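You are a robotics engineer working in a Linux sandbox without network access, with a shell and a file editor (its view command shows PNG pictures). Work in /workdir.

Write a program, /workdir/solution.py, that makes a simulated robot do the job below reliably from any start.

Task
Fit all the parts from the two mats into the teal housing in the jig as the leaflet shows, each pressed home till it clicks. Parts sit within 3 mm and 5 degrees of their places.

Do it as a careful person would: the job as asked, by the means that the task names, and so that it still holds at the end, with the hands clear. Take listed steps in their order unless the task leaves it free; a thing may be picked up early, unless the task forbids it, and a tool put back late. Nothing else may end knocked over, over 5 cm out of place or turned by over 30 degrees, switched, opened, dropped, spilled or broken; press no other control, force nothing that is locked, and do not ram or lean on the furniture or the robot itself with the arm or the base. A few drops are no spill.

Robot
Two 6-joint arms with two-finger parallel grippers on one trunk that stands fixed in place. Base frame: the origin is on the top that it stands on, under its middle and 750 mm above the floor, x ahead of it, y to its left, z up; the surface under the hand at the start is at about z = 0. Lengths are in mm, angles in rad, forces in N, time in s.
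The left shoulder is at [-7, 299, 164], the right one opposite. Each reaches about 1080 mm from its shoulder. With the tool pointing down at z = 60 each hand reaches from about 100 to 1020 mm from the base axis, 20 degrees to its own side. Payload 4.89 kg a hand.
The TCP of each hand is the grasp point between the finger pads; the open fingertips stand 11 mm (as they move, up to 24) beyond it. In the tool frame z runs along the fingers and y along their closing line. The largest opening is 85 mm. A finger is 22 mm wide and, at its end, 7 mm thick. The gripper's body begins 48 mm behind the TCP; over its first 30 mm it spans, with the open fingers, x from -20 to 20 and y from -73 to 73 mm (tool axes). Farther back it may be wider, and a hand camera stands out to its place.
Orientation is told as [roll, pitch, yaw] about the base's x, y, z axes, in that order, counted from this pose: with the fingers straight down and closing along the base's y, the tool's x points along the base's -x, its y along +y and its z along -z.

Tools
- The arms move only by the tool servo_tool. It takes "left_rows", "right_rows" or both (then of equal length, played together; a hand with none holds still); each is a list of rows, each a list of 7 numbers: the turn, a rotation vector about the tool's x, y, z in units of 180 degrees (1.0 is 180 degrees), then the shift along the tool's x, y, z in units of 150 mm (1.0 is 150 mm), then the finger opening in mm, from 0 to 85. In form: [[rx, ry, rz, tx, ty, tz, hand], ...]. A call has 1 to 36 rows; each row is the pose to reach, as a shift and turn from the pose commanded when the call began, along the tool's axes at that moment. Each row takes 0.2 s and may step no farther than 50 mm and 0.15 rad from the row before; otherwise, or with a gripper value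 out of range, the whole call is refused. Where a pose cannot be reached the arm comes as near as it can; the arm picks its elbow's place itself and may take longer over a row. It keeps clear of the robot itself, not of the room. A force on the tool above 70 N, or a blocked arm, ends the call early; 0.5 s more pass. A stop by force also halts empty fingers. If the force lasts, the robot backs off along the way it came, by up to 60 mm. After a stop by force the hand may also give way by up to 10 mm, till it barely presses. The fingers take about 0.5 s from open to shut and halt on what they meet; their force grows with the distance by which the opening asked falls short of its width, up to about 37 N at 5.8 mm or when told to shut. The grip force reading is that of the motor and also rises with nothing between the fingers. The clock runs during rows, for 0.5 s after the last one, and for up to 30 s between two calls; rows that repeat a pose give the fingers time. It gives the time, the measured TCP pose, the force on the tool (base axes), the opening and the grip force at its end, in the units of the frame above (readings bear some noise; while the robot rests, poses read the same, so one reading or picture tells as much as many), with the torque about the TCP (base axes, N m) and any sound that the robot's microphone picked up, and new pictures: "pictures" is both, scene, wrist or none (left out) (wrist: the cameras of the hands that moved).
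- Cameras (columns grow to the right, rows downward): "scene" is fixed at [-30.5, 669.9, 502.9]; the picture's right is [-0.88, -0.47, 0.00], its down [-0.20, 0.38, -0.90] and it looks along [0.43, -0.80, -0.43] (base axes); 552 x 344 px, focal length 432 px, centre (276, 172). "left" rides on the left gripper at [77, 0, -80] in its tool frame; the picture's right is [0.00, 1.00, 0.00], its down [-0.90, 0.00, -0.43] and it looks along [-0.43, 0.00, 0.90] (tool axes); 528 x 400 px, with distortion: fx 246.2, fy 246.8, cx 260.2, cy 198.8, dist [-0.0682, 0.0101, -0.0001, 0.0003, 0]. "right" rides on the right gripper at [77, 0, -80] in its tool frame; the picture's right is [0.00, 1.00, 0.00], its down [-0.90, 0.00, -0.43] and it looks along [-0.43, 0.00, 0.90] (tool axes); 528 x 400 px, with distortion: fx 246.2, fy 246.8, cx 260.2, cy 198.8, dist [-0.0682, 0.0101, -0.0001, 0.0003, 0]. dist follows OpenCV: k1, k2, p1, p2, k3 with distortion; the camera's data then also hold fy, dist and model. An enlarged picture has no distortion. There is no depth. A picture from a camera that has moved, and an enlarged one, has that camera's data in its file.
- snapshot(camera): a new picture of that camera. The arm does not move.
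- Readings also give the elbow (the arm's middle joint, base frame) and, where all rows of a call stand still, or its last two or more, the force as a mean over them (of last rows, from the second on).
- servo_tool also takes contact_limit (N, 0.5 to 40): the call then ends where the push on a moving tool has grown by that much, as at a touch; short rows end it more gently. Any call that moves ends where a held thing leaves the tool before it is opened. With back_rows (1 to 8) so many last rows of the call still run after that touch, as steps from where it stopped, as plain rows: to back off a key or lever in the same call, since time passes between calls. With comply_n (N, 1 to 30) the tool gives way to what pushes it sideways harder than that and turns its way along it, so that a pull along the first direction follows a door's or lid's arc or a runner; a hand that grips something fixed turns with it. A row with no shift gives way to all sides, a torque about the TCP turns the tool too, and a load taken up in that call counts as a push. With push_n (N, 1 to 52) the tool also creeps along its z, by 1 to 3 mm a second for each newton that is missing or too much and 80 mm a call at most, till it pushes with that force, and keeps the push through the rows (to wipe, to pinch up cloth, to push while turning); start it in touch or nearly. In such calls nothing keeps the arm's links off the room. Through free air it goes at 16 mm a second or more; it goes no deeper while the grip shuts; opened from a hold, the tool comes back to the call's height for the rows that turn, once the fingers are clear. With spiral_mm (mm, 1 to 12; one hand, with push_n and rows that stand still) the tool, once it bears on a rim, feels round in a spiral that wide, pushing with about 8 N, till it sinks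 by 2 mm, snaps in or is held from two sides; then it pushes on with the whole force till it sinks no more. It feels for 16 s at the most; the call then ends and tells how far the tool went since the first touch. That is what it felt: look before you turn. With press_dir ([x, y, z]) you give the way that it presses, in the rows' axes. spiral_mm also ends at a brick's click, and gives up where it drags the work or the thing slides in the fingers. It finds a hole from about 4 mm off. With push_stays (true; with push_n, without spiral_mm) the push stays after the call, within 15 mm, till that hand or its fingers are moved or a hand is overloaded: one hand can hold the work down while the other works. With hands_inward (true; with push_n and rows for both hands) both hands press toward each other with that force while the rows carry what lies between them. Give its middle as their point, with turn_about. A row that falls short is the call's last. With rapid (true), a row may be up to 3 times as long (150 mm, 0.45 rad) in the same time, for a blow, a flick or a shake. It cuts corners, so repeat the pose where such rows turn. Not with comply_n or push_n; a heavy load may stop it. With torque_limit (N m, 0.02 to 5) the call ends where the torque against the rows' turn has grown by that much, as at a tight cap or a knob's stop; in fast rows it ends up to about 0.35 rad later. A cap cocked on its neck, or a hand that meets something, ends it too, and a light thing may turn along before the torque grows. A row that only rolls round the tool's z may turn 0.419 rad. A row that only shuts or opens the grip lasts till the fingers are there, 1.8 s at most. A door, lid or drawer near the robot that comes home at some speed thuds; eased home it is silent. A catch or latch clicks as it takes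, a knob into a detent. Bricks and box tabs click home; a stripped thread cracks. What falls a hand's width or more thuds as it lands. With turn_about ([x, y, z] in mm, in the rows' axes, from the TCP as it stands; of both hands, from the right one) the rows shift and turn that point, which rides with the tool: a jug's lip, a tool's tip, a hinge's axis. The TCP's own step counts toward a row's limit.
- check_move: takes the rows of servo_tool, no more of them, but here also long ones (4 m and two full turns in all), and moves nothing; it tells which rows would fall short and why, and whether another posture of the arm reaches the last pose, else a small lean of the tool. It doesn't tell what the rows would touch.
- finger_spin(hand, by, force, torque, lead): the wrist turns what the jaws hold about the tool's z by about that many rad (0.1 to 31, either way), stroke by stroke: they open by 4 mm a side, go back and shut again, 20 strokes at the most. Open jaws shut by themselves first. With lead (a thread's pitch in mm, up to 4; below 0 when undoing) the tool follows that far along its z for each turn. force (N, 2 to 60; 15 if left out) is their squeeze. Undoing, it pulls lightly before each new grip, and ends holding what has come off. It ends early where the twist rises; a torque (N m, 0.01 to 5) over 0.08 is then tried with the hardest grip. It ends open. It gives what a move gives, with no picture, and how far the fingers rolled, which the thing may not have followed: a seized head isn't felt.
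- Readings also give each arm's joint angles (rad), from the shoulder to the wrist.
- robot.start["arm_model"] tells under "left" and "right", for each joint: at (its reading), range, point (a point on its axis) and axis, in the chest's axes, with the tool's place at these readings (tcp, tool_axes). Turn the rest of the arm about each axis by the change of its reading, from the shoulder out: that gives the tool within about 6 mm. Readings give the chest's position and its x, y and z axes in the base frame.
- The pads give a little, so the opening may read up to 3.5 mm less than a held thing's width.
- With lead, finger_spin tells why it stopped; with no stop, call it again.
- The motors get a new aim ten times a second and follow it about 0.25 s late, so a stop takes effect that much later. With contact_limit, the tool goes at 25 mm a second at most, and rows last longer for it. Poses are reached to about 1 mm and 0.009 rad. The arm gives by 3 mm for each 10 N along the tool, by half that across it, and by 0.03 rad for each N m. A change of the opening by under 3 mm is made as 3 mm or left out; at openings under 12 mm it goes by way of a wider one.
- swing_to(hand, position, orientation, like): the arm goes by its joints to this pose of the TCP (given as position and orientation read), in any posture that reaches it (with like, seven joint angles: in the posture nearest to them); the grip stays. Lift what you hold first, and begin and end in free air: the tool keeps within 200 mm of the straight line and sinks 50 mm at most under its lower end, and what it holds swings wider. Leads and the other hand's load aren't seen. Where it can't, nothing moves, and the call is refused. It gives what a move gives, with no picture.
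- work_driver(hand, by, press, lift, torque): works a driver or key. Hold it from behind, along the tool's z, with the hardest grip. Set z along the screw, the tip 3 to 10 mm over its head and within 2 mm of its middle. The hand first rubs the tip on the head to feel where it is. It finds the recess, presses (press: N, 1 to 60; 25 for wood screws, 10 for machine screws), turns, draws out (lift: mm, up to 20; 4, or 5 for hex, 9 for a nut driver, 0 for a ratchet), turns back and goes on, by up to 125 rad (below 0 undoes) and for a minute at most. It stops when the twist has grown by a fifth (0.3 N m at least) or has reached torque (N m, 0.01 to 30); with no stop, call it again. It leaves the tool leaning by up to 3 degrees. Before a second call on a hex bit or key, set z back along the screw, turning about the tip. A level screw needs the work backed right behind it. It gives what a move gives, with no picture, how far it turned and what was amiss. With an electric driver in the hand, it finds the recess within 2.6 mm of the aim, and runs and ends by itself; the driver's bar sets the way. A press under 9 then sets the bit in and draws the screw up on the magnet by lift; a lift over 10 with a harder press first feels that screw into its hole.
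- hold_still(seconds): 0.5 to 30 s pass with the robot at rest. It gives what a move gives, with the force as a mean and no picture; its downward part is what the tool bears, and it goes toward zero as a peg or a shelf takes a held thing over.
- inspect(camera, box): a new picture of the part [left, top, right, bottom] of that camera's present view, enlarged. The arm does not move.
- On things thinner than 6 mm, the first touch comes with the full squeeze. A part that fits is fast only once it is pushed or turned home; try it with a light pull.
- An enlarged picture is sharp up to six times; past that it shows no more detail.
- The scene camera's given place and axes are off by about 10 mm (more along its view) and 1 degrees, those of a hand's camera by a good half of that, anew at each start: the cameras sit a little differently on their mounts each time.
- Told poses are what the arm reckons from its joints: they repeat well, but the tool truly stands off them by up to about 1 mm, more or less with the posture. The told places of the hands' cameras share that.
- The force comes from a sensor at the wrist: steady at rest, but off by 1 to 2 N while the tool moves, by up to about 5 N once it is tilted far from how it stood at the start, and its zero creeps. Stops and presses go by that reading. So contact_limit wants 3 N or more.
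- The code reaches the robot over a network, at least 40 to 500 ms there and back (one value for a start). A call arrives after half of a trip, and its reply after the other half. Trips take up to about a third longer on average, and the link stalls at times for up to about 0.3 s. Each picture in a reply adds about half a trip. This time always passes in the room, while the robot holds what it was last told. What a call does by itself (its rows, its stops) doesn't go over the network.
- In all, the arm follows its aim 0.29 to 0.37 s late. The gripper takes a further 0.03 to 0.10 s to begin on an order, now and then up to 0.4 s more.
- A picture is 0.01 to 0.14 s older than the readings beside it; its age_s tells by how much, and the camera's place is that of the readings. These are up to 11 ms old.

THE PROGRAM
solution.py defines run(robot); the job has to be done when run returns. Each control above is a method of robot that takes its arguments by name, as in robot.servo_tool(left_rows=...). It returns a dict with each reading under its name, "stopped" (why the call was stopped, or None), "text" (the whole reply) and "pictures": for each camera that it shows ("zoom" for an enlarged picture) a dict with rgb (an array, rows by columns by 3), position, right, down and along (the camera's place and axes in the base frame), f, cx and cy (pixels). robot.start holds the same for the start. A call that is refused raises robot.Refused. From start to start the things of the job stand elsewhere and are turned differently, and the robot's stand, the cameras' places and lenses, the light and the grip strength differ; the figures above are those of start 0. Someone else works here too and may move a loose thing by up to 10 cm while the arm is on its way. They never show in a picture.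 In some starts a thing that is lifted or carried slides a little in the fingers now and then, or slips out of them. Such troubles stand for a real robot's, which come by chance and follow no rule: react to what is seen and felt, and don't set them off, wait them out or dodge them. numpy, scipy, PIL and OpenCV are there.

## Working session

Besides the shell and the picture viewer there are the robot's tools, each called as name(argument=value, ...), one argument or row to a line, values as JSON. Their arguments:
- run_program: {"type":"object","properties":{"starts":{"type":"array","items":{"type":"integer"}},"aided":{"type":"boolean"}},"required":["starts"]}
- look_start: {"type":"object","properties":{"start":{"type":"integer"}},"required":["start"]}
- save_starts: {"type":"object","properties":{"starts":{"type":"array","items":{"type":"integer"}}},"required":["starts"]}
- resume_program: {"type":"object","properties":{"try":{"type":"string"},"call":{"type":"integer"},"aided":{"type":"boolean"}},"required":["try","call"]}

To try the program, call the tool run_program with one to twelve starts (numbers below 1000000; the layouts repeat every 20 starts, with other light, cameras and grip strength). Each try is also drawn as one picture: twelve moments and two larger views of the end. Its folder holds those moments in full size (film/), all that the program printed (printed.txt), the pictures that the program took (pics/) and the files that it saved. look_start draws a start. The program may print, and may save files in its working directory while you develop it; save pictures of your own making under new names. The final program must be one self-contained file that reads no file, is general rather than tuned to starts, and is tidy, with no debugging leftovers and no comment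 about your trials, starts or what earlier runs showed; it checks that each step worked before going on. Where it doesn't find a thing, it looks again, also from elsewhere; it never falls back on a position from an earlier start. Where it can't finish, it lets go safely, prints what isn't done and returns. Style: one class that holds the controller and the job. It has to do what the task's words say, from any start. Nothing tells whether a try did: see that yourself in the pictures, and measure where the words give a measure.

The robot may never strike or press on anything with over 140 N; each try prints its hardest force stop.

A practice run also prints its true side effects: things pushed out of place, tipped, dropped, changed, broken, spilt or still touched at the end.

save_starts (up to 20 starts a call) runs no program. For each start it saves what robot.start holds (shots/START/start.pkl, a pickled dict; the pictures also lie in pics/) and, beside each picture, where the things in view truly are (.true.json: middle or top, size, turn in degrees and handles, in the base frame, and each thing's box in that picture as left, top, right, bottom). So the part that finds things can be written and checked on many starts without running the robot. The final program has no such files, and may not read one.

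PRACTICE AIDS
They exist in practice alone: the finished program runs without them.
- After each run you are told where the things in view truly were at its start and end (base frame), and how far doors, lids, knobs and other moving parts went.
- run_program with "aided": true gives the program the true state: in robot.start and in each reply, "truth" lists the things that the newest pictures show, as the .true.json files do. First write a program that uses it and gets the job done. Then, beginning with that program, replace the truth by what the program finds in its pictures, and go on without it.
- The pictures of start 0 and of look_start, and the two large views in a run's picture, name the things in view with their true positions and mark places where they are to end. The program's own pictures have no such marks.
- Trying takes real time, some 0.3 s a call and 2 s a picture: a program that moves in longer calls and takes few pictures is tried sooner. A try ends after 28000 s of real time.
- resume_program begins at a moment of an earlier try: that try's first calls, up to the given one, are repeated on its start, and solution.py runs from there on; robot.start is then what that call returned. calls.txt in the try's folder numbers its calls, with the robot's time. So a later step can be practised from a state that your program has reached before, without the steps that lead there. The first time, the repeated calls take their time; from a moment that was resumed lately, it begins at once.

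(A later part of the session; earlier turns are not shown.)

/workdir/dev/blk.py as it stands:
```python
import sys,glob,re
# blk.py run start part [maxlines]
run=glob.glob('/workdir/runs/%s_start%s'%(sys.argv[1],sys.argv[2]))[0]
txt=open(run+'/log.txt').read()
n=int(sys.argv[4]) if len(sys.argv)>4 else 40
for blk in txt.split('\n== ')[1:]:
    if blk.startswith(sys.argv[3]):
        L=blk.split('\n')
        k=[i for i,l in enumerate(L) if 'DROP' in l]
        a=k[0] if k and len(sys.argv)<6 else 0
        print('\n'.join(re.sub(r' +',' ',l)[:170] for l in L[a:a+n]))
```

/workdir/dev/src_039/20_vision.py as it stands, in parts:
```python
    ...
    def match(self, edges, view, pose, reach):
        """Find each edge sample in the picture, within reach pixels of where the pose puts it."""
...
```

```bash
cd /workdir; cat src/20_vision.py
```

```text
    # ---------------------------------------------------------------- geometry

    @staticmethod
    def pose(position=(0, 0, 0), turn=(0, 0, 0)):
        """A 4 x 4 pose from a position and a rotation vector."""
        pose = np.eye(4)
        pose[:3, :3] = cv2.Rodrigues(np.array(turn, float))[0]
        pose[:3, 3] = position
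        return pose

    @staticmethod
    def carry(pose, points):
        return np.asarray(points, float) @ pose[:3, :3].T + pose[:3, 3]

    @staticmethod
    def turn_of(pose):
        return Rotation.from_matrix(pose[:3, :3]).as_rotvec()

    @staticmethod
    def heading(pose):
        return np.arctan2(pose[1, 0], pose[0, 0])

    @staticmethod
    def lean(pose):
        return np.arccos(round(abs(pose[2, 2]), 9))

    def raised(self, pose, height):
        return self.pose((0, 0, height)) @ pose

    def level(self, pose):
        return self.pose(pose[:3, 3], (0, 0, self.heading(pose)))

    @staticmethod
    def corners(size, margin=0.0):
        return np.array([[a * (size[0] / 2 + margin), b * (size[1] / 2 + margin), 0]
                         for a in (-1, 1) for b in (-1, 1)])

    # ------------------------------------------------------------- edge models

    @staticmethod
    def rim(shape, step, levels=(0, 0), weight=1.0):
        """Edge samples of a rounded rectangle (x, y, length, width, corner radius).

        A row holds x, y, the edge's height when its side is hidden and when it faces the
        camera, the outward normal, the colour step going outward (zero: any) and a weight.
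        """
        centre, size, corner = np.array(shape[:2]), np.array(shape[2:4]), shape[4]
        if 2 * corner >= size.max():
            angles = np.linspace(0, 2 * np.pi, int(np.clip(6 * corner, 9, 29)), endpoint=False)
            normals = np.c_[np.cos(angles), np.sin(angles)]
            points = size[0] / 2 * normals
        else:
            points, normals = [], []
            for normal in np.array([[1, 0], [0, 1], [-1, 0], [0, -1]]):
                along = np.abs(normal[::-1])
                span = size @ along / 2 - corner - 0.35
                for place in np.linspace(-span, span, int(np.clip(3 * span ** 0.5, 1, 12))):
                    points.append(normal * size / 2 + along * place * (span > 0.5))
                    normals.append(normal)
        step = np.array(step, float) / max(np.linalg.norm(step), 1)
        return np.array([[*(centre + point), *levels, *normal, *step, weight]
                         for point, normal in zip(points, normals)])

    def mark_edges(self, colour, marks):
        """Edge samples of flat marks, each drawn over the ones before it."""
        edges = [np.empty((0, 10))]
        for index, (*shape, name, height) in enumerate(marks):
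            below = colour
            for x, y, length, width, _, other, _ in marks[:index]:
                if (2 * abs(shape[0] - x) + shape[2] < length + 0.1
                        and 2 * abs(shape[1] - y) + shape[3] < width + 0.1):
                    below = other
            step = np.subtract(COLOURS[below], COLOURS[name]) if name else (0, 0, 0)
            edges.append(self.rim(shape, step, (height, height if sum(step) < 0 else 0)))
        return np.vstack(edges)

    def part_edges(self, size, corner, colour, marks):
        """Edge samples of a part's outline and of the marks inside it."""
        bevel = 0.25 * (size[2] > 2)
        sides = self.rim((0, 0, *size[:2], corner), (0, 0, 0), (-bevel, bevel - size[2]),
                         0.5 if bevel else 1.0)
        for x, y, length, width, _, _, height in marks:
            under = np.all(2 * np.abs(sides[:, :2] - (x, y)) < (length + 0.1, width + 0.1), axis=1)
            sides[under, 2] += height
        inner = self.mark_edges(colour, marks)
        inner = inner[np.all(2 * np.abs(inner[:, :2]) < np.subtract(size[:2], 0.1), axis=1)]
        return np.vstack([sides, inner])

    def housing_edges(self):
        """The rims of the wall and of the pockets that are still empty."""
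        top = (HOUSING[2] - 0.1,) * 2
        edges = [self.rim(HOUSING_INSIDE, COLOURS['teal'], top)]
        for part in self.parts:
            if part.place[2] == 0 and part.name not in self.fitted:
                pocket = self.rim((*part.place[:2], *(part.size[:2] + POCKET_PLAY), 1.2),
                                  COLOURS['white'], (RIB_TOP, 0))
                pocket[:, 4:6] *= -1
                edges.append(pocket)
        return np.vstack(edges)

    # ------------------------------------------------------------------ vision

    def eye(self, view, offset=None):
        """The true camera pose and focal length of a view."""
        offset = self.offsets[view.hand] if offset is None else offset
        return view.camera @ self.pose(offset[:3], offset[3:6]), view.focal * (1 + offset[6])

    def project(self, view, points, offset=None):
        camera, focal = self.eye(view, offset)
        seen = (points - camera[:3, 3]) @ camera[:3, :3]
        return seen[..., :2] / np.maximum(seen[..., 2:], 1) * focal + view.centre

    def visible_rim(self, edges, view, pose):
        """The model points that form the edges in this view, and the camera in the model."""
        camera = self.carry(np.linalg.inv(pose), self.eye(view)[0][:3, 3])
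        facing = ((camera[:2] - edges[:, :2]) * edges[:, 4:6]).sum(1) > 0
        return np.c_[edges[:, :2], np.where(facing, edges[:, 3], edges[:, 2])], camera

    def flatten(self, view, plane, half, scale):
        """The view redrawn on a plane, rows along its y, with the mask of what it covers."""
        ticks = np.arange(-half, half + 1) / scale
        x, y = np.meshgrid(ticks, ticks)
        spots = self.project(view, self.carry(plane, np.dstack([x, y, 0 * x]))).astype(np.float32)
        shrink = view.focal / np.linalg.norm(view.camera[:3, 3] - plane[:3, 3]) / scale
        image = cv2.GaussianBlur(view.image, (0, 0), max(0.3, 0.45 * shrink))
        covered = np.all((spots > 0) & (spots < np.array(image.shape[1::-1]) - 1), axis=2)
        return cv2.remap(image, spots, None, cv2.INTER_LINEAR, None, cv2.BORDER_REPLICATE), covered

    def search(self, edges, view, start, extent, sweep, count=1, finest=4.0):
        """The best (score, pose) pairs for a model shifted level and turned about the vertical."""
        plane = self.level(start)
        radius = np.linalg.norm(edges[:, :2], axis=1).max()
        scale = min(max(45 / radius, 1.0), finest)
        reach, border = int(extent * scale), int(1.15 * radius * scale) + 8
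        image, covered = self.flatten(view, plane, reach + border, scale)
        gx, gy = (cv2.Sobel(image, -1, *axis, scale=0.125) for axis in ((1, 0), (0, 1)))
        gain = covered / (np.sqrt((gx ** 2 + gy ** 2).sum(2)) + 4)
        gx, gy = (g * gain[..., None].astype(np.float32) for g in (gx, gy))

        @cache
        def response(sector, *step):
            slope = gx * np.float32(np.cos(sector * np.pi / 8)) \
                + gy * np.float32(np.sin(sector * np.pi / 8))
            fit = slope @ np.float32(step) if any(step) else np.sqrt((slope ** 2).sum(2))
            fit = cv2.blur(cv2.dilate(fit * np.abs(fit), np.ones((3, 3))), (3, 3))
            return (100 * fit).astype(np.int16)

        edges = edges[::1 + len(edges) // 140]
        side, found = 2 * reach + 1, []
        steps = int(np.ceil(sweep * radius * scale / 2.5))
        for turn in np.linspace(-sweep, sweep, 2 * steps + 1):
            spin = self.pose(turn=(0, 0, turn)) @ np.linalg.inv(plane) @ start
            points, camera = (self.carry(spin, spots)
                              for spots in self.visible_rim(edges, view, plane @ spin))
            points += (points - camera) * points[:, 2:] / (camera[2] - points[:, 2:])
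            cells = np.rint(points[:, :2] * scale).astype(int) + border
            normals = edges[:, 4:6] @ np.linalg.inv(spin[:2, :2])
            sectors = np.rint(np.arctan2(normals[:, 1], normals[:, 0]) * 8 / np.pi) % 16
            score = np.zeros((side, side), np.int16)
            for (u, v), sector, edge in zip(cells.clip(0, 2 * border), sectors, edges):
                score += response(sector, *edge[6:9].round(1))[v:v + side, u:u + side]
            for _ in range(count):
                _, best, _, cell = cv2.minMaxLoc(score)
                shift = self.pose((*((np.array(cell) - reach) / scale), 0))
                found.append((best / 100 / len(edges), plane @ shift @ spin))
                cv2.circle(score, cell, int(6 * scale), -1e3, -1)
        return self.distinct(found, count)

    @staticmethod
    def distinct(found, count):
        """The best of some (score, pose) pairs, one for each place."""
        peaks = []
        for score, pose in sorted(found, key=lambda item: -item[0]):
            if len(peaks) < count and all(np.linalg.norm(pose[:2, 3] - other[:2, 3]) > 5
                                          for _, other in peaks):
                peaks.append((score, pose))
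        return peaks

    def match(self, edges, view, pose, reach):
        """Find each edge sample in the picture, within reach pixels of where the pose puts it."""
        points, _ = self.visible_rim(edges, view, pose)
        normals = np.c_[edges[:, 4:6], 0 * edges[:, 0]]
        spots, outside, beside = (self.project(view, self.carry(pose, points + 0.1 * step))
                                  for step in (0, normals, np.cross(normals, (0, 0, 1))))
        along = (beside - spots) / np.linalg.norm(beside - spots, axis=1, keepdims=True)
        across = along[:, ::-1] * (1, -1)
        across *= np.sign(((outside - spots) * across).sum(1, keepdims=True))
        ticks = np.arange(-2 * reach - 2, 2 * reach + 3) / 2
        line = spots[:, None] + ticks[:, None] * across[:, None]
        profile = sum(cv2.remap(view.image, (line + k * along[:, None]).astype(np.float32), None,
                                cv2.INTER_CUBIC) for k in (-1.5, 0, 1.5)) / 3
        slope = profile[:, 2:] - profile[:, :-2]
        strength = np.where(edges[:, 6:9].any(1)[:, None], (slope * edges[:, None, 6:9]).sum(2),
                            np.linalg.norm(slope, axis=2))
        before, here, after = strength[:, :-2], strength[:, 1:-1], strength[:, 2:]
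        merit = here * (here >= before) * (here > after) / (1 + (ticks[2:-2] / reach) ** 2 * 3)
        pick = np.arange(len(edges)), merit.argmax(1)
        bend = np.minimum(before[pick] - 2 * here[pick] + after[pick], -1e-6)
        shift = ticks[2:-2][pick[1]] + 0.25 * (before[pick] - after[pick]) / bend
        shown = np.all((spots > 4) & (spots < np.array(view.image.shape[1::-1]) - 5), axis=1)
        good = shown & (merit[pick] > 0) & (here[pick] > 4)
        close = np.abs(shift) < 0.8 + 0.6 * np.linalg.norm(outside - spots, axis=1)
        return Record(view=view, points=points[good], across=across[good],
                      spots=(spots + shift[:, None] * across)[good],
                      share=(good & close).sum() / max(shown.sum(), 0.6 * len(edges)),
                      good=good, close=close,  #DBG
                      weights=(edges[:, 9] * np.minimum(1, here[pick] / 20))[good] / PIXEL_NOISE)

    def misfit(self, match, pose, offset=None, size=1.0):
        spots = self.project(match.view, self.carry(pose, match.points * size), offset)
        return ((spots - match.spots) * match.across).sum(1) * match.weights

    @staticmethod
    def solve(residuals, state, tolerances=(10, 3, 1)):
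        """Robust Gauss-Newton steps on residuals given in standard deviations."""
        for tolerance in tolerances:
            base = residuals(state)
            slopes = np.array([residuals(state + step) - base
                               for step in 1e-4 * np.eye(len(state))]).T / 1e-4
            change = np.zeros(len(state))
            for _ in range(5):
                trust = (1 + ((base + slopes @ change) / tolerance) ** 2) ** -0.5
                change = np.linalg.lstsq(slopes * trust[:, None], -base * trust, rcond=None)[0]
            state = state + change
        return state

    def refine(self, edges, view, pose, spread, expected=None):
        """Fit a pose to the edges in a view; gives it and the share of edges that agree.

        The spread tells how far, in the model's own axes, it may differ from the expected pose.
        """
        expected = pose if expected is None else expected
        radius = np.linalg.norm(edges[:, :2], axis=1).mean()
        spread = np.r_[spread, 0.0005 + 0.015 / radius]
        change = np.linalg.inv(expected) @ pose
        state = np.r_[change[:3, 3], self.turn_of(change), 0] / spread

        def unpack(state):
            change = state * spread
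            return expected @ self.pose(change[:3], change[3:6]), None, 1 + change[6]

        for reach in (5, 3, 2):
            match = self.match(edges, view, pose, reach)
            state = self.solve(lambda trial: np.r_[self.misfit(match, *unpack(trial)), trial], state)
            pose = unpack(state)[0]
        return pose, self.match(edges, view, pose, 2).share

    def locate(self, edges, view, starts, extent, sweep, spread, tries=1):
        """Search a view from several starts and refine the best finds; gives a pose and share."""
        peaks = sorted((self.search(edges, view, start, extent, sweep)[0] for start in starts),
                       key=lambda peak: -peak[0])
        fits = [self.refine(edges, view, self.refine(edges, view, pose, spread)[0], spread)
                for _, pose in peaks[:tries]]
        return max(fits, key=lambda fit: fit[1])

    def coloured(self, part, view, pose):
        """Whether a part at this pose would show about the right colours."""
        grid = np.array(list(product(np.linspace(-0.4, 0.4, 9), repeat=2))) * part.size[:2]
        drawn = np.tile(part.colour, (len(grid), 1))
        for x, y, length, width, corner, colour, _ in part.marks:
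            beyond = np.maximum(np.abs(grid - (x, y)) - (length / 2, width / 2) + corner, 0)
            drawn[np.hypot(*beyond.T) <= corner] = COLOURS[colour or 'black']
        spots = self.project(view, self.carry(pose, np.c_[grid, 0 * grid[:, 0]]))
        seen = cv2.remap(view.image, spots[None].astype(np.float32), None, cv2.INTER_LINEAR)[0]
        drawn, seen = drawn + HAZE, seen + HAZE
        gain = (seen * drawn).sum(1) / (drawn ** 2).sum(1)
        alike = gain * np.linalg.norm(drawn, axis=1) > 0.98 * np.linalg.norm(seen, axis=1)
        return np.mean(alike & (gain > 0.45) & (gain < 1.8)) > (0.45 if part.marks else 0.6)

    @staticmethod
    def camera_pose(picture):
        pose = np.eye(4)
        axes = np.array([picture['right'], picture['down'], picture['along']]).T
        pose[:3, :3] = Rotation.from_matrix(axes).as_matrix()
        pose[:3, 3] = picture['position']
        return pose

    def photo(self, hand, points):
        """An enlarged picture that takes in these points as far as the camera sees them."""
        lens = self.lenses[hand]
        planned = Record(hand=hand, camera=self.tool(hand) @ self.mounts[hand], focal=1, centre=0)
        rays = self.project(planned, points).clip(-1.2, 1.2)
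        rays *= 1 + lens['dist'][0] * (rays ** 2).sum(1, keepdims=True)
        size = np.array(lens['rgb'].shape[1::-1])
        spots = (rays * lens['f'] + (lens['cx'], lens['cy'])).clip(0, size)
        half = size * max(1 / 12, (np.ptp(spots, axis=0) / size).max() / 2)
        middle = ((spots.min(0) + spots.max(0)) / 2).clip(half, size - half)
        box = [int(round(value)) for value in (*(middle - half), *(middle + half))]
        picture = self.robot.inspect(camera=hand, box=box)['pictures']['zoom']
        camera = self.camera_pose(picture)
        self.dbg_pictures += 1  #DBG
        return Record(hand=hand, camera=camera, tool=camera @ np.linalg.inv(self.mounts[hand]),
                      rgb=picture['rgb'], number=self.dbg_pictures,  #DBG
                      focal=picture['f'], centre=np.array([picture['cx'], picture['cy']]) - 0.5,
                      image=cv2.GaussianBlur(picture['rgb'].astype(np.float32), (0, 0), 0.7))

    @staticmethod
    def stitch(views):
        """One view from several enlarged ones that were taken from the same place."""
        focal = views[0].focal
        rays = np.array([(corner - view.centre) / view.focal for view in views
                         for corner in (0, np.array(view.image.shape[1::-1]))])
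        centre, size = -rays.min(0) * focal, (np.ptp(rays, axis=0) * focal).astype(int)
        image = np.full((*size[::-1], 3), 128, np.float32)
        for view in views:
            zoom = focal / view.focal
            cv2.warpAffine(view.image, np.c_[zoom * np.eye(2), centre - zoom * view.centre],
                           size, image, borderMode=cv2.BORDER_TRANSPARENT)
        return Record(hand=views[0].hand, camera=views[0].camera, focal=focal, centre=centre,
                      image=image)
```

```bash
cd /workdir; sed -n 222,242p src/40_job.py; dev/build.sh final; awk 'length>100 {print FILENAME": "FNR": "length}' solution.py; python3 -m pyflakes solution.py 2>&1 | head; python3 -m pycodestyle --max-line-length=100 solution.py 2>&1 | head -20; grep -n "dbg\|DBG" solution.py | head; python3 - <<'E'
import re,ast
s=open('/workdir/solution.py').read()
t=ast.parse(s)
names=[n.name for n in ast.walk(t) if isinstance(n,ast.FunctionDef)]
for n in names:
    c=len(re.findall(r'\b'+n+r'\b',s))
    if c<2: print('unused def',n)
for n in t.body:
    if isinstance(n,ast.Assign):
        for x in ast.walk(n.targets[0]):
            if isinstance(x,ast.Name) and len(re.findall(r'\b'+x.id+r'\b',s))<2: print('unused const',x.id)
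for c in ['silver','black','grey','slate','white','gold','brass','copper','red','blue','green','cream','teal']:
    print(c, s.count("'"+c+"'"), end='; ')
E
```

```text
        if fresh and part.leads:
            part.last_seen = part.leads[0].pose[:3, 3]
        middle = self.jig[:3, 3]
        places = [part.last_seen, *(view.point for view in self.scans)]
        places += [middle + (x, y, 0) for y in (130, -130, 330, -330) for x in (-150, 60)]
        for place, height, leans in [(part.last_seen, 190, LEANS), *product(places, [420], [()])]:
            if not found and place is not None:
                scans = self.scan(place, height)
                found = self.follow(self.leads(part, scans, leans) + self.bare_leads(part, scans),
                                    leans)
        if found:
            bottom = found.pose[2, 3] - part.size[2]
            if fresh and found.part is part and not self.lean(found.pose) and 7 < bottom < 15:
                part.stand = self.raised(found.pose, SUPPORTS[0] - bottom)
            part.leads, part.last_seen = [], found.pose[:3, 3]
        return found

    def rested(self, part, pose):
        """The pose made level, unless the part clearly leans."""
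        limit = max(0.05, (2.4 if part.up == 'top' else 6) / np.linalg.norm(part.size[:2]))
        return pose if self.lean(pose) > limit else self.level(pose)
1310 solution.py
solution.py: 406: 101
solution.py: 1212: 101
python3.13: No module named pyflakes
python3.13: No module named pycodestyle
unused def __init__
silver 11; black 23; grey 7; slate 3; white 4; gold 11; brass 2; copper 7; red 4; blue 3; green 4; cream 2; teal 2; 
```

```bash
cd /workdir; cat src/80_debug.py; ls runs | tail -15; cat dev/ev.py; nproc
```

```text
    dbg_pictures = 0

    def dbg(self, *items):
        out = []
        with np.printoptions(precision=2, suppress=True):
            for x in items:
                if isinstance(x, np.ndarray) and x.shape == (4, 4):
                    x = '%s deg%s' % (x[:3, 3].round(2), np.degrees(self.turn_of(x)).round(1))
                elif isinstance(x, (float, np.floating)):
                    x = '%.2f' % x
                out.append(str(x))
        with open('log.txt', 'a') as f:
            print(*out, file=f)

    def dbg_move(self, hand, piece):
        r = self.reading
        extra = {k: v for k, v in r.items() if not k.startswith(('left', 'right', 'chest')) and k not in ('stops so far', 'text', 'clock', 'stopped', 'pictures', 'truth')}
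        if r['stopped'] or (extra and extra != {'heard': 'snap'}):
            self.dbg('    !', 'c%d' % self.robot.calls, (r['stopped'] or '')[:75], {k[:40]: str(v)[:90] for k, v in extra.items() if not k.startswith('stopped')})

    def dbg_scan(self, view):
        import pickle
        pickle.dump(Record(**{**vars(view), 'image': view.image.astype(np.uint8), 'offset': self.offsets[view.hand]}), open('scan%03d.pkl' % self.dbg_pictures, 'wb'))

    def dbg_state(self):
        import pickle
        pickle.dump(dict(start=self.robot.start, offsets=self.offsets, housings=self.housings, jig=self.jig), open('state.pkl', 'wb'))

    def dbg_look(self, tag, part, view, pose, share, expected=None):
        import pickle
        self.dbg(tag, '#%d c%d' % (view.number, self.robot.calls), share, pose if expected is None else np.linalg.inv(expected) @ pose)
        d = {k: v for k, v in vars(view).items() if k not in ('image', 'rgb')}
        pickle.dump(dict(d, png=cv2.imencode('.png', view.rgb)[1], offset=self.offsets[view.hand], part=part.name, size=part.size, up=part.up, pose=pose, tag=tag.strip(), share=share, expected=expected, housing=self.housings.get(view.hand)), open('v%03d.pkl' % view.number, 'wb'))


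class Counted:
    def __init__(self, robot, start=None, calls=0):
        self.real, self.start, self.calls, self.Refused = robot, start or robot.start, calls, robot.Refused

    def __getattr__(self, name):
        self.calls += 1
        return getattr(self.real, name)


def restore(robot, run, call, fitted, active=None):
    import pickle, glob
    run = sorted(glob.glob('/workdir/runs/%s*' % run))[0]
    state = pickle.load(open(run + '/state.pkl', 'rb'))
    self = Assembler(Counted(robot, state['start'], call))
    self.reading = robot.start
    self.aims = {hand: self.tool(hand) for hand in HANDS}
    self.openings = {hand: min(85.0, self.reading[hand + '_opening']) for hand in HANDS}
    self.offsets, self.housings, self.jig = (state[k] for k in ('offsets', 'housings', 'jig'))
    self.parked = {h for h in HANDS if self.aims[h][2, 3] > 600 and self.aims[h][0, 3] < 100}
    for f in sorted(glob.glob(run + '/scan*.pkl'))[:3]:
        view = pickle.load(open(f, 'rb'))
        view.image = view.image.astype(np.float32)
        self.scans.append(view)
    for part in self.parts:
        part.leads = self.leads(part, self.scans[:2])
        part.stand = part.leads[0].pose if part.leads else None
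    for part in self.parts[:fitted]:
        self.fitted.append(part.name)
        self.stamp_part(self.relief, part)
    return self, {part.name: part for part in self.parts}
038_start7
038_start8
038_start9
039_start40
039_start42
039_start44
039_start46
039_start48
039_start53
039_start54
039_start55
039_start56
039_start57
039_start58
039_start59
import sys,glob,re
for p in sys.argv[1:]:
  for d in sorted(glob.glob('/workdir/runs/%s*'%p)):
    try: t=open(d+'/log.txt').read()
    except: continue
    out=[]
    for blk in t.split('\n== ')[1:]:
        name=re.match(r'[a-z\- ]+',blk).group(0).strip()
        n=dict(peaks=blk.count('peaks'),grip=blk.count('  grip '),slid=blk.count('slid'),press=blk.count('  press'),left=blk.count('left the tool'))
        ok='True' in blk.split('RESULT')[-1]
        s=''.join(' %s%d'%(k,v) for k,v in n.items() if v>(0 if k in('slid','left') else 1))
        if s or not ok: out.append(name+s+('' if ok else ' FAILED'))
    print(d.split('/')[-1],'; '.join(out))
2
```

```bash
cd /workdir; cat > dev/fin.py <<'E'
import sys,glob,re
import numpy as np
np.set_printoptions(precision=2,suppress=True,linewidth=200)
allr={}
for p in sys.argv[1:]:
  for d in sorted(glob.glob('/workdir/runs/%s*'%p)):
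    t=open(d+'/log.txt').read()
    row=[]
    for blk in t.split('\n== ')[1:]:
        name=re.match(r'[a-z\- ]+',blk).group(0).strip()
        l=re.findall(r'lies \[([^\]]*)\] deg\[([^\]]*)\]',blk)
        if not l: continue
        e=[float(x) for x in l[-1][0].split()]; a=[float(x) for x in l[-1][1].split()]
        row.append('%+.1f,%+.1f'%(e[0],e[1]))
        allr.setdefault(name,[]).append(e+a+[blk.count('  press'),blk.count('slid')])
    print(d[-7:],' '.join(row))
for k,v in allr.items():
    v=np.array(v); print('%-18s'%k,v.mean(0),v.std(0)[:6], v[:,6].max())
E
python3 dev/fin.py 039 035
```

```text
start40 +0.2,-0.5 +0.7,-0.1 -0.1,-0.2 +0.2,-0.6 +0.3,-0.2 +0.3,-0.6 +0.2,-0.2 +0.1,-0.5 +0.3,-0.3 +0.4,-0.3 +0.2,-0.4 +0.5,+0.1 +0.6,+0.2 +0.2,-0.2 -0.3,-0.1 -1.0,+1.3 +0.2,+0.2 +0.5,-0.5
start42 -0.1,-0.1 +0.4,+0.6 +0.4,+0.0 +0.3,+0.2 +0.3,+0.7 +0.3,+0.3 +0.6,+0.5 +0.3,+0.3 +0.5,+0.4 -0.4,+0.6 +0.3,+0.2 -0.6,+0.1 +0.1,+0.1 +0.3,+0.0 +0.5,+0.2 +0.8,+0.2 +0.6,+0.2 +0.1,-0.3
start44 +0.3,-0.3 +0.3,+0.2 +0.6,-0.5 +0.0,-0.4 +0.1,-0.3 +0.2,-0.3 +0.4,-0.5 +0.6,-0.5 +0.5,-0.6 +0.4,-0.6 +0.2,-0.2 -0.1,-0.6 +0.4,-0.5 +0.4,-0.5 +0.3,-0.6 +0.4,-0.3 +0.3,-0.1 -0.4,-0.1
start46 -0.6,+0.1 -0.1,-0.1 +0.5,-0.6 +0.8,-1.7 +0.2,-0.6 +0.5,-1.2 -0.7,-0.1 -0.2,+0.4 -0.1,+0.3 -0.8,-0.3 +0.0,+0.1 -0.5,-0.1 -0.5,+0.2 -0.2,-0.2 +0.3,-0.3 +0.5,-0.3 +0.2,+0.3 -0.5,-0.5
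start48 +0.1,+0.3 -0.1,-0.0 +0.6,-0.3 +0.3,-0.1 +0.6,-0.1 +0.3,-0.1 +0.6,-0.1 -0.1,+0.3 +0.5,+0.3 -0.2,+0.5 -0.2,+0.1 +0.1,+0.6 +0.3,+0.2 +0.6,-0.7 +0.7,-0.4 +0.7,-0.1 +0.7,+0.2 +0.3,+0.1
start53 +0.1,+0.2 -0.6,+0.0 +0.2,-0.1 +0.0,-0.3 +0.1,+0.1 +0.1,+0.0 +0.3,+0.2 +0.3,-0.5 -0.0,-0.0 +0.3,+0.3 -0.4,+0.1 -0.2,+0.5 -0.6,+0.4 -0.1,-0.2 -0.1,+0.1 +0.5,+0.6 -0.1,+0.5 -0.5,-0.2
start54 -0.3,-0.6 +0.2,-0.2 +0.2,-0.1 +0.4,-1.1 +0.1,-0.5 +0.3,-0.7 -0.1,-0.2 -0.5,-0.3 -0.1,+0.2 +0.2,+0.7 +0.1,+0.5 -0.7,+0.0 -0.3,+0.2 +0.2,+0.1 +0.2,+0.3 +0.4,-0.1 +0.5,-0.3 +0.2,-0.2
start55 -0.1,-0.2 +0.0,-0.5 +0.1,-0.7 +0.5,-0.6 -0.5,-0.7 -0.5,-0.5 +0.4,-0.5 +0.8,-0.3 +0.4,+0.4 -0.2,+0.2 -0.1,+0.5 +0.3,-0.3 +0.1,-0.1 +0.2,+0.1 +0.4,+0.3 +0.8,+0.3 +0.2,-0.1 -0.0,-0.5
start56 +0.2,+0.5 +0.4,+0.6 +0.1,+0.6 +0.3,+0.5 +0.3,+0.7 +0.1,+0.6 +0.1,+0.6 +0.4,-0.2 +0.3,-0.1 +0.4,+0.3 +0.1,+0.5 -0.6,+0.1 -0.3,-0.1 -0.5,+0.5 +0.2,-0.1 +0.6,+0.4 +0.3,+0.4 +0.4,+0.6
start57 +0.2,+0.0 +0.4,+0.5 +0.3,+0.1 +0.3,-0.4 +0.2,-0.4 +0.5,-0.5 +0.2,-0.4 +0.3,-0.5 +0.2,-0.4 +0.3,+0.1 +0.2,+0.1 +0.5,+0.1 +0.3,+0.2 +0.2,-0.5 +0.5,-0.6 -0.2,-0.9 +0.4,-0.5 +0.4,-0.4
start58 +0.4,+0.3 +0.1,+0.4 -0.5,-0.4 -0.3,-0.6 -0.0,-0.3 +0.1,-0.6 -0.3,-0.1 -0.2,+0.3 +0.1,+0.5 +0.2,+0.4 +0.2,+0.8 +0.1,+0.3 +0.1,+0.5 -0.1,+0.3 +0.1,+0.0 +0.6,+0.5 +0.5,+0.7 +0.4,+0.5
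start59 +0.1,-0.1 -0.3,+0.4 +0.3,+0.6 +0.1,-0.1 +0.4,+0.3 +0.3,+0.5 +0.3,+0.5 +0.2,-0.3 +0.6,-0.4 +0.3,+0.5 -0.1,+0.2 -0.6,+0.2 -0.2,+0.4 +0.2,+0.2 +0.6,-0.0 +1.0,+0.1 +0.7,-0.2 +0.1,-0.4
_start1 -0.2,+0.5 +0.1,+0.8 +0.4,-0.0 +0.0,+0.4 +0.3,+0.1 +0.1,+0.6 -0.4,-0.2 -0.1,-0.5 +0.0,-0.3 -0.1,-0.4 -0.0,+0.5 +0.4,+0.4 +0.3,+0.8 -0.1,-0.1
start10 +0.4,+0.6 +0.6,+0.5 +0.3,+0.2 +0.2,+0.5 +0.3,+0.5 +0.3,+0.2 -0.4,-0.3 -0.3,+0.1 +0.2,-0.4 +0.4,-0.3 +0.6,-0.4 +0.1,-0.1 +0.6,-0.6 +0.4,-0.3
start11 +0.1,+0.5 +0.4,+0.1 +0.2,-0.3 +0.3,-0.4 -0.6,-0.2 -0.4,-0.8 -0.3,-0.7 -0.3,-0.3 +0.1,-0.3 +0.1,-0.4 +0.2,-0.6 +0.2,-0.3 +0.1,-0.8 +0.4,-0.2 +0.1,-0.2
start12 +0.3,-0.1 +0.3,-0.2 +0.1,-0.1 +0.6,-0.8 +0.2,-0.5 +0.5,-0.8 -0.1,-0.1 +0.3,+0.4 +0.4,+0.3 +0.3,-0.0 +0.2,-0.7 +0.1,-0.3 +0.2,+0.2 -0.3,+0.6
_start2 +0.3,+0.1 +0.4,+0.3 +0.5,+0.7 +0.5,+0.3 +0.5,+0.1 +0.6,-0.8 +0.4,-0.1 +0.3,-0.2 -0.3,-0.1 -0.1,-0.5 +0.4,+0.1 +0.8,+0.2 +0.2,-0.8
_start3 -0.2,+0.4 -0.5,+0.2 +0.1,+0.0 -0.3,-0.4 +0.4,+0.3 +0.1,+0.1 +0.4,+0.2 +0.3,+0.1 +0.2,+0.3 +0.5,+0.1 +0.1,-0.6
_start4 -0.0,+0.1 +0.2,+0.5 +0.1,+0.4 +0.2,+0.1 +0.5,-0.2 +0.4,-0.5 +0.4,-0.5 +0.3,-0.5 +0.4,-0.4 +0.5,+0.2 +0.5,+0.4 +0.3,-0.0 +0.4,+0.4 +0.6,-0.0 +0.4,+0.5 +0.3,+0.4
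_start5 -0.1,-0.1 +0.4,+0.4 +0.4,-0.2 +0.1,-0.5 +0.2,-0.1 +0.0,-0.3 -0.4,-0.2 -0.3,+0.3 +0.3,+0.3 +0.4,+0.6 +0.2,-0.1 +0.4,-0.4 +0.3,+0.5 +0.2,+0.3
_start6 -0.1,+0.5 -0.1,+0.0 +0.2,-0.1 +0.2,+0.1 +0.6,+0.1 +0.2,-0.4 +0.3,-0.5 +0.2,-0.5 +0.4,-0.2 -0.1,-0.2 +0.4,-0.1 -0.3,+0.0 +0.2,-0.3 +0.4,-0.4 +0.2,-0.2 +0.0,-0.6
_start7 -0.0,+0.6 +0.1,+0.3 +0.1,+0.8 +0.5,+0.5 +0.5,+0.5 +0.6,+0.4 +0.5,+0.5 +0.1,+0.2 +0.1,+0.4 -0.1,-0.5 +0.2,-0.4 +0.3,-0.4 +0.5,-0.3
_start8 +0.4,+0.5 +0.6,+0.3 -0.1,-0.5 +0.2,-0.2 +0.3,-0.5 +0.2,-0.6 -0.3,-0.3 -0.1,+0.4 +0.1,+0.5 +0.0,+0.4 -0.6,+0.5 +0.1,+0.2 +0.3,+0.4 +0.2,-0.3 -0.2,-0.2 +0.5,+0.2 +0.2,+0.3
_start9 +0.1,-0.1 +0.4,+0.3 +0.3,+0.6 +0.5,+0.4 +0.4,+0.4 +0.4,-0.2 -0.1,+0.1 -0.4,-0.2 -0.1,-0.6 +0.5,+0.4 +0.1,-0.4 +0.4,-0.7
charging board     [ 0.06  0.13  0.03 -0.12 -1.   -0.09  1.    0.  ] [0.25 0.33 0.18 0.87 0.62 0.41] 1.0
mainboard          [ 0.18  0.22 -0.02 -0.05  0.08  0.04  1.    0.  ] [0.33 0.3  0.13 0.11 0.32 0.3 ] 1.0
wide-angle camera  [ 0.24 -0.05  0.23  0.48 -0.14 -0.07  1.    0.  ] [0.24 0.41 0.25 0.58 0.36 0.44] 1.0
main camera        [ 0.26 -0.26  0.1  -0.1   0.27 -0.29  1.05  0.05] [0.22 0.56 0.24 0.62 0.29 0.65] 2.0
earpiece           [ 0.21 -0.04  0.95  1.   -0.71  0.2   1.    0.04] [0.28 0.42 0.37 1.13 1.1  0.87] 1.0
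selfie camera      [ 0.23 -0.23  0.18 -0.23 -0.57 -0.16  1.    0.  ] [0.26 0.47 0.3  0.91 1.14 1.14] 1.0
headphone socket   [ 0.11 -0.08 -0.02 -0.09 -0.53 -0.54  1.6   0.6 ] [0.35 0.39 0.29 2.12 0.57 1.21] 8.0
buzzer             [ 0.08 -0.17  0.14  0.1   0.36 -0.41  1.    0.05] [0.36 0.33 0.2  0.61 1.09 1.06] 1.0
loudspeaker        [ 0.23 -0.06  0.83  0.11 -1.1  -0.47  1.    0.04] [0.26 0.4  0.33 1.34 0.86 0.62] 1.0
aerial             [ 0.13  0.13  0.3   0.48 -0.1  -0.03  1.    0.05] [0.35 0.36 0.15 0.42 0.31 0.59] 1.0
side key           [ 0.06  0.17 -0.11  2.56 -1.35 -0.31  1.    0.16] [0.26 0.32 0.14 1.36 0.56 0.7 ] 1.0
shield can         [ 0.01  0.11  0.84 -1.18  2.99 -0.08  1.    0.05] [0.41 0.28 1.02 3.2  2.2  0.9 ] 1.0
card reader        [ 0.03 -0.   -0.16  0.13 -1.05  0.41  1.    0.  ] [0.33 0.36 0.19 0.58 1.06 1.38] 1.0
battery            [ 0.13 -0.09 -0.26  0.1  -0.54 -0.04  1.04  0.04] [0.23 0.34 0.11 0.1  0.15 0.2 ] 2.0
charging coil      [ 0.29 -0.16 -0.54  0.84  0.18 -0.15  1.    0.29] [0.25 0.32 0.17 0.69 0.34 0.24] 1.0
link board         [ 0.41  0.15 -0.01 -0.27 -1.2   0.22  1.    0.5 ] [0.51 0.53 0.41 0.64 2.32 0.69] 1.0
short cover        [ 0.36  0.05  0.83 -0.39 -0.5  -0.5   1.    0.17] [0.2  0.41 0.21 1.05 0.85 0.54] 1.0
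long cover         [ 0.12 -0.11  0.25  0.5   0.91  0.17  1.    0.19] [0.31 0.41 0.16 0.16 0.48 0.28] 1.0
```

```bash
cd /workdir; head -30 runs/039_start46/log.txt; python3 dev/blk.py 039 46 'main camera' 30 all;  python3 dev/blk.py 039 46 'selfie' 30 all; python3 dev/blk.py 039 58 headphone 40 all; python3 dev/ev.py 031 035 036 039 | grep -o "^[0-9_a-z]* \|headphone[^;]*" | paste -s | sed 's/0[0-9][0-9]_/\n&/g' | grep headphone
```

```text
jig 0.63 [310.    37.05  11.5 ] 0.00
housing 1.00 [308.92  35.14  -4.35] 0.00
  cal left 0 1.00 [306.08  34.9   -4.53]
  cal left 0 1.00 [312.88  34.58  -3.43]
  cal left 1 0.94 [303.16  36.83  -3.29]
  cal left 1 1.00 [302.99  37.42  -3.97]
  cal left 0 0.99 [313.02  34.53  -3.78]
  cal left -1 1.00 [310.7   25.08  -3.79]
  cal left -1 0.89 [310.52  24.94  -3.31]
  offsets [ -3.22   2.65 -16.79] [ 7.92 -3.16 -3.65  0.57] [306.86  30.89  12.21] [0.25 1.32 3.25] 0.48 0.55
    ! c34 stopped in row 16 (left hand): the force on the tool changed by as much as  {}
  touch [298.9  38.7  35.3] deg[127.1 127.3  -0.1] 11.68 0.60
  offsets [ -3.22   2.39 -16.36] [ 7.68 -3.17 -3.65  0.95] [306.86  30.89  11.68] [0.23 1.27 3.26] 0.48 0.56
  cal right 0 1.00 [311.31  25.66  16.95]
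  cal right 0 0.98 [311.33  24.17  14.42]
  cal right 1 1.00 [314.48  34.25  14.48]
  cal right 1 0.98 [314.37  33.93  14.78]
  cal right 0 1.00 [311.12  24.04  14.75]
  cal right -1 1.00 [301.2   27.49  15.05]
  cal right -1 1.00 [300.99  27.38  14.34]
  offsets [3.62 3.55 5.58] [-7.38 -1.07 -3.69  0.46] [307.87  30.8   11.3 ] [0.06 1.23 0.17] 0.32 0.26
    ! c64 stopped in row 11 (right hand): the force on the tool changed by as much as {}
  touch [300.4  38.7  35.5] deg[  0.  179.9   0. ] 11.88 1.30
  offsets [3.62 3.81 5.07] [-7.23 -1.1  -3.58  0.26] [307.87  30.81  11.88] [-0.01  1.25  0.05] 0.32 0.28
mat [336.36 276.18   3.  ]
mat [ 250.69 -167.95    3.  ]
  peaks charging board 0.63(175,-75,0) 0.35(251,329,0) 0.35(438,92,0) 0.34(183,-77,0) 0.33(358,-123,0)
  peaks mainboard 0.55(358,-128,0) 0.33(355,-137,0) 0.29(364,-105,0) 0.29(372,-121,0) 0.29(361,-119,0)
  peaks wide-angle camera 0.75(425,247,0) 0.52(338,-192,0) 0.51(423,192,0) 0.47(354,-132,0) 0.45(308,218,0)
  peaks main camera 0.79(421,193,0) 0.57(338,-193,0) 0.55(425,248,0) 0.51(360,-117,0) 0.49(356,-131,0)
main camera 407.50 c242
 look #46 c245 1.00 [420.89 193.05 18.11] deg[-0.3 0.6 -4.3]
 cost 5.69 direct True spare 10
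 again #47 c250 0.99 [421.21 193.26 18.29] deg[-0. 0.1 -4.4]
 support 11.68 -0.50 0.58 0.00
 grasp [ 0. 0. 20.15] deg[0. 0. 0.] 18.00
 settle 1 [0.03 0.09 0.21]
 bite 3.63 False 0.50
 grip 18.20 24.00 [0.1, 0.0, 0.6] c255
 inhand #48 c259 0.71 [0.06 0.66 0.28] deg[0.4 1.1 0.6]
 lower 5.63 None
 settle 11 [-0.02 0.05 -0.21]
 release [-0.02 0.04 5.42] deg[0.1 0.1 0.1] [-0.4, -0.2, -0.3]
 look #49 c276 0.99 [374.35 54.3 19.97] deg[0. 0.4 0.2]
 lies [ 0.57 -0.85 1.17] deg[ 0. 0.3 -0. ] miss 1.03
 poke [ 0. 0. 23.6] 0.00 0
 settle 1 [-0.32 0.25 0.2 ]
 press 1.7:1 1.3:3 1.1:5 0.9:11 0.9:14 0.8:16 0.6:22 0.5:24 0.4:27 c289
 look #50 c293 0.99 [374.57 53.47 19.03] deg[0.2 0.5 0.2]
 lies [ 0.79 -1.68 0.23] deg[ 0.2 0.4 -0. ] miss 1.87
RESULT main camera True
selfie camera 538.00 c342
 look #57 c345 0.15 [360.71 352.26 -0.69] deg[ -0.2 -0.1 175.1]
 look #58 c348 1.00 [432.84 346.85 15.73] deg[ 1. -1.5 -4.2]
 cost 5.58 direct True spare 10
 again #59 c353 0.92 [432.39 346.81 17.57] deg[-0. 1.1 -4.4]
 support 11.87 -0.69 0.47 0.00
 grasp [-6. 0. 20.26] deg[0. 0. 0.] 11.00
 settle 2 [ 0.22 0.27 -0.12]
 bite 3.95 False -0.20
 grip 11.20 24.30 [0.2, -0.2, -0.5] c359
 inhand #60 c363 0.69 [0.11 1.25 0.97] deg[-10.4 -1.2 0.2]
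 lower 6.60 None
 settle 0 [-0.12 -0.03 -0.01]
 release [-0.12 -0.01 6.58] deg[-0.3 0.1 -0. ] [-0.9, 0.0, 0.1]
 look #61 c369 0.98 [378.75 13.74 17.8 ] deg[-0.1 0.3 1.9]
 lies [ 0.32 -0.93 1.22] deg[-0.1 0.3 1.7] miss 1.20
 poke [ 0.36 0. 26.04] 0.45 0
 settle 0 [ 0.21 -0.23 0.07]
 press 2.9:0 1.3:2 1.0:5 0.8:9 -0.3:10snap c377
 look #62 c381 1.00 [378.92 13.43 17.01] deg[0.3 0.5 1.8]
 lies [ 0.48 -1.24 0.43] deg[0.3 0.5 1.6] miss 1.53
RESULT selfie camera True
headphone socket 512.40 c322
 look #61 c325 1.00 [323.48 283.39 16.03] deg[ 0.4 0.6 -2.4]
 cost 7.78 direct True spare 10
 again #62 c330 0.98 [323.64 283.35 16.09] deg[ 0.2 -0.7 -2.6]
 support 11.40 0.07 0.56 0.00
 grasp [ 0. 0. 20.13] deg[0. 0. 0.] 8.00
 settle 2 [ 0.41 -0.21 -0.08]
 bite 3.90 False 0.20
 grip 8.00 16.50 [-0.2, 0.1, 0.3] c336
 inhand #63 c340 0.72 [0.24 0.35 0.09] deg[ 0. -1. 0.2]
 lower 8.06 None
 settle 0 [-0.09 -0.08 -0.2 ]
 release [-0.09 -0.09 7.86] deg[0. 0.1 0. ] [-0.1, 0.1, 0.7]
 look #64 c346 1.00 [377.3 -49.14 17.63] deg[-0.6 -2. -0.1]
 lies [ 0.46 -0.9 0.65] deg[-0.6 -2. -0. ] miss 1.01
 poke [ 0. 3.53 25.8 ] 0.30 0
 settle 0 [ 0.38 -0.04 0.21]
 press 2.2:-0 1.6:1 1.3:5 0.8:8 0.4:10 0.2:13 0.1:16 -0.1:22 -0.1:24 0.0:31 c359
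 look #65 c363 1.00 [377.26 -48.65 18.37] deg[ 1. -0.2 -0.1]
 lies [ 0.42 -0.41 1.38] deg[ 1. -0.2 -0. ] miss 0.60
 poke [ 0. 3.53 25.8 ] 0.30 0
 slid [-0.3 0.13 -0.09] deg[0.2 0.4 0. ] [-0.4 0.7 3. ] 
 poke [ 0. 3.53 25.8 ] 0.30 0
 settle 2 [-0.1 -0.11 0.29]
 press 2.4:-0 1.6:2 1.3:5 1.1:8 -0.2:9snap c382
 look #66 c386 1.00 [376.49 -48.3 17.1 ] deg[ 1.1 -0.6 -2.3]
 lies [-0.35 -0.06 0.11] deg[ 1.1 -0.6 -2.3] miss 0.63
RESULT headphone socket True
031_start18 	headphone socket slid1 press2	
031_start21 	headphone socket slid1 press2	
031_start35 	headphone socket slid1 press2	
035_start1 	headphone socket grip2	
035_start10 	headphone socket grip2 slid2 press3	
035_start11 	headphone socket grip2	
035_start12 	headphone socket peaks2 grip2 slid1 press2	
035_start2 	headphone socket peaks13 FAILED	
035_start3 	headphone socket peaks13 FAILED	
035_start4 	headphone socket grip2	
035_start5 	headphone socket peaks13 FAILED	
035_start6 	headphone socket grip2	
035_start7 	headphone socket peaks13 FAILED	
035_start8 	headphone socket grip2 slid1 press2	
035_start9 	headphone socket grip2	
039_start46 	headphone socket slid7 press8	
039_start58 	headphone socket slid1 press2	
```

```bash
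cd /workdir; cat > dev/snap.py <<'E'
import sys,glob,re
import numpy as np
allr={}
for p in sys.argv[1:]:
  for d in sorted(glob.glob('/workdir/runs/%s*'%p)):
    t=open(d+'/log.txt').read()
    for blk in t.split('\n== ')[1:]:
        name=re.match(r'[a-z\- ]+',blk).group(0).strip()
        for l in re.findall(r'  press (.*)',blk):
            f=[int(x) for x in re.findall(r':(-?\d+)',l)]
            allr.setdefault(name,[]).append(str(max(f))+('' if 'snap' in l else '!'))
for k,v in allr.items():
    print('%-18s'%k,' '.join(v))
E
python3 dev/snap.py 039 031; python3 dev/blk.py 039 54 'main camera' 30 all | tail -12;  python3 dev/blk.py 039 54 'battery' 30 all | tail -12; cat dev/e3.py; cat dev/e7.py
```

```text
charging board     13 11 15 16 13 12 13 14 19 13 15 9 12 14 11 12 10 10 13 11 13 11 11 12
mainboard          19 21 20 15 14 15 21 15 21 23 17 20 16 18 17 15 18 17 17 18 18 21 14 22
wide-angle camera  11 10 9 14 11 12 14 12 10 10 10 11 9 11 21 10 8 10 12 11 14 14 11 8
main camera        21 12 21 27! 22 22 30! 14 12 18 17 13 20 29! 15 15 16 18 21 21 16 19 23 21 12 18
earpiece           8 8 12 8 8 9 11 10 9 9 14 10 10 11 11 9 12 8 9 14 11 11 10 9
selfie camera      10 14 12 10 15 9 12 12 13 11 13 13 11 10 10 13 9 12 10 11 17 13 10 9
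headphone socket   12 8 14 30! 30! 27! 31! 30! 28! 30! 11 11 10 11 10 11 10 31! 9 12 29! 8 12 11 29! 8 13 15 12 14 21 14 32! 11 12
buzzer             13 16 11 8 11 9 14 9 14 19 8 13 11 13 17 12 22 13 12 11 9 16 10 9
loudspeaker        11 11 11 14 10 12 15 10 10 16 11 13 12 12 18 11 10 7 31! 10 11 19 15 11 10
aerial             12 9 8 12 11 12 18 10 14 20 12 12 15 26 16 12 12 10 15 8 12 19 13 12
side key           11 10 12 12 12 15 11 13 13 9 11 10 15 13 11 11 8 27 8 13 19 14 12 23
shield can         11 14 11 13 14 12 13 14 12 11 11 13 11 13 13 14 12 14 13 14 13 12 11 14
card reader        4 3 3 2 2 2 5 7 2 3 2 3 3 5 3 2 3 3 3 2 3 3 3 4
battery            19 17 20 14 19 20 27! 20 18 13 20 18 16 19 19 16 15 19 18 19 19 20 22 15 18
charging coil      7 10 11 9 8 9 11 12 9 11 8 11 8 9 13 8 8 10 8 8 8 10 10
link board         12 14 12 12 13 14 14 16 12 14 10 12 10 13 12 8 12 16 12 9 11 14 28! 11
short cover        16 17 17 16 16 17 14 14 15 15 18 18 18 14 17 16 15 15 14 14 13 16 16
long cover         18 16 15 15 17 18 16 16 15 12 18 15 15 16 16 16 15 18 17 18 20 15 18 14
 settle 0 [0.44 0.2 0.3 ]
 press 2.0:0 1.6:1 1.5:5 1.3:11 1.2:14 1.2:16 1.1:22 1.0:25 0.9:30 c266
 look #50 c270 1.00 [376.32 53.77 19.48] deg[ 0.3 0.6 -2.5]
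 lies [ 0.46 -1.03 1.08] deg[ 0.2 0.6 -2.7] miss 1.71
 poke [ 0. 0. 23.6] 0.00 0
 slid [-0.22 0.15 0. ] deg[ 0.2 0.2 -0. ] [ 0. -0.1 3. ] 
 poke [ 0. 0. 23.6] 0.00 0
 settle 1 [-0.41 -0.12 0.3 ]
 press 2.0:0 1.7:3 1.6:5 1.3:11 1.2:14 0.3:14snap c287
 look #51 c291 1.00 [376.24 53.69 18.33] deg[ 0.2 0.6 -1.5]
 lies [ 0.37 -1.11 -0.07] deg[ 0.1 0.5 -1.7] miss 1.53
RESULT main camera True
 settle 2 [-0.33 0. 0.11]
 press 1.8:-0 1.4:1 1.2:6 1.2:8 1.1:14 1.0:17 0.9:22 0.8:25 0.7:27 c694
 look #102 c698 1.00 [301.83 38.02 17.87] deg[ 0.2 -0.7 0.8]
 lies [ 0.4 -0.47 1.08] deg[ 0.1 -0.7 0.5] miss 1.03
 poke [ 0. 0. 22.74] 0.00 36
 slid [0.03 0.1 0.1 ] deg[-0.2 0. 0.3] [0.2 0.3 2.9] 
 poke [ 0. 0. 23.6] 0.00 0
 settle 1 [-0.28 -0.1 0.11]
 press 1.6:0 1.3:2 1.2:6 1.1:11 0.9:14 0.8:16 0.2:20snap c715
 look #103 c719 1.00 [301.66 38.58 16.45] deg[ 0.2 -0.7 0.3]
 lies [ 0.23 0.09 -0.34] deg[ 0.2 -0.7 0. ] miss 0.27
RESULT battery True

class Dropper(Assembler):
    def set_down(self, part):
        if self.jig[1, 3] < 300 and not getattr(part, 'dropped', False):
            part.dropped = True
            rng = self.__dict__.setdefault('rng', np.random.default_rng(int(abs(self.jig[0, 3]) * 1000)))
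            hand, held = self.held.hand, self.held
            goal = self.at_height(self.housings[hand] @ part.home @ held.grasp, TRAVEL)
            self.move(hand, self.at_height(self.aims[hand], TRAVEL))
            poses = self.path(hand, [goal], 25, 0.14)[:36]
            k = int(rng.uniform(0.1, 1.0) * len(poses))
            rows = self.rows(hand, poses[:k + 2], held.width - 4.5)
            for row in rows[hand + '_rows'][k:]:
                row[6] = min(85, held.width + 6)
            self.reading = self.robot.servo_tool(**rows)
            self.aims[hand], self.openings[hand] = self.tool(hand), min(85, held.width + 6)
            self.dbg('  DROP', self.tool(hand)[:3, 3], self.reading.get('heard'), 'c%d' % self.robot.calls)
            self.held = None
            part.last_seen = self.tool(hand)[:3, 3]
            self.wide = 0
            return False
        return super().set_down(part)

    def scan(self, point, height=420):
        if height == 420 and len(self.scans) == 3:
            self.wide = getattr(self, 'wide', 0) + 1
            if self.wide > 2:
                return []
        return super().scan(point, height)


def run(robot):
    Dropper(Counted(robot)).run()

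class Flipper(Assembler):
    def scan(self, point, height=420):
        if height == 420 and len(self.scans) == 3:
            self.wide = getattr(self, 'wide', 0) + 1
            if self.wide > 1:
                return []
        return super().scan(point, height)

    def run(self):
        self.prepare()
        group = int(abs(self.parts[0].stand[0, 3]) * 1000) % 4
        for part in self.parts[group::4]:
            self.dbg('==', part.name, self.reading['clock'], 'c%d' % self.robot.calls)
            self.wide = 0
            found = self.find(part)
            back = [face for face in part.faces if face.up == 'back'][0]
            back.stand = part.stand
            found.part = Record(**dict(vars(back), edges=part.edges, marks=part.marks, size=part.size))
            self.bring(part, found)
            back.stand = None
            self.dbg('  DROP', self.tool(found.hand)[:3, 3], 'c%d' % self.robot.calls)
            done = False
            for _ in range(7):
                found = self.find(part)
                if not found:
                    break
                self.dbg('  found', found.part.up)
                self.clicked = False
                if self.bring(part, found):
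                    done = part.place[2] > 0 or self.seat(found.hand, part)
                    break
            self.dbg('RESULT', part.name, done)
            if done:
                self.fitted.append(part.name)
                self.stamp_part(self.relief, part)
            else:
                break


def run(robot):
    Flipper(Counted(robot)).run()
```

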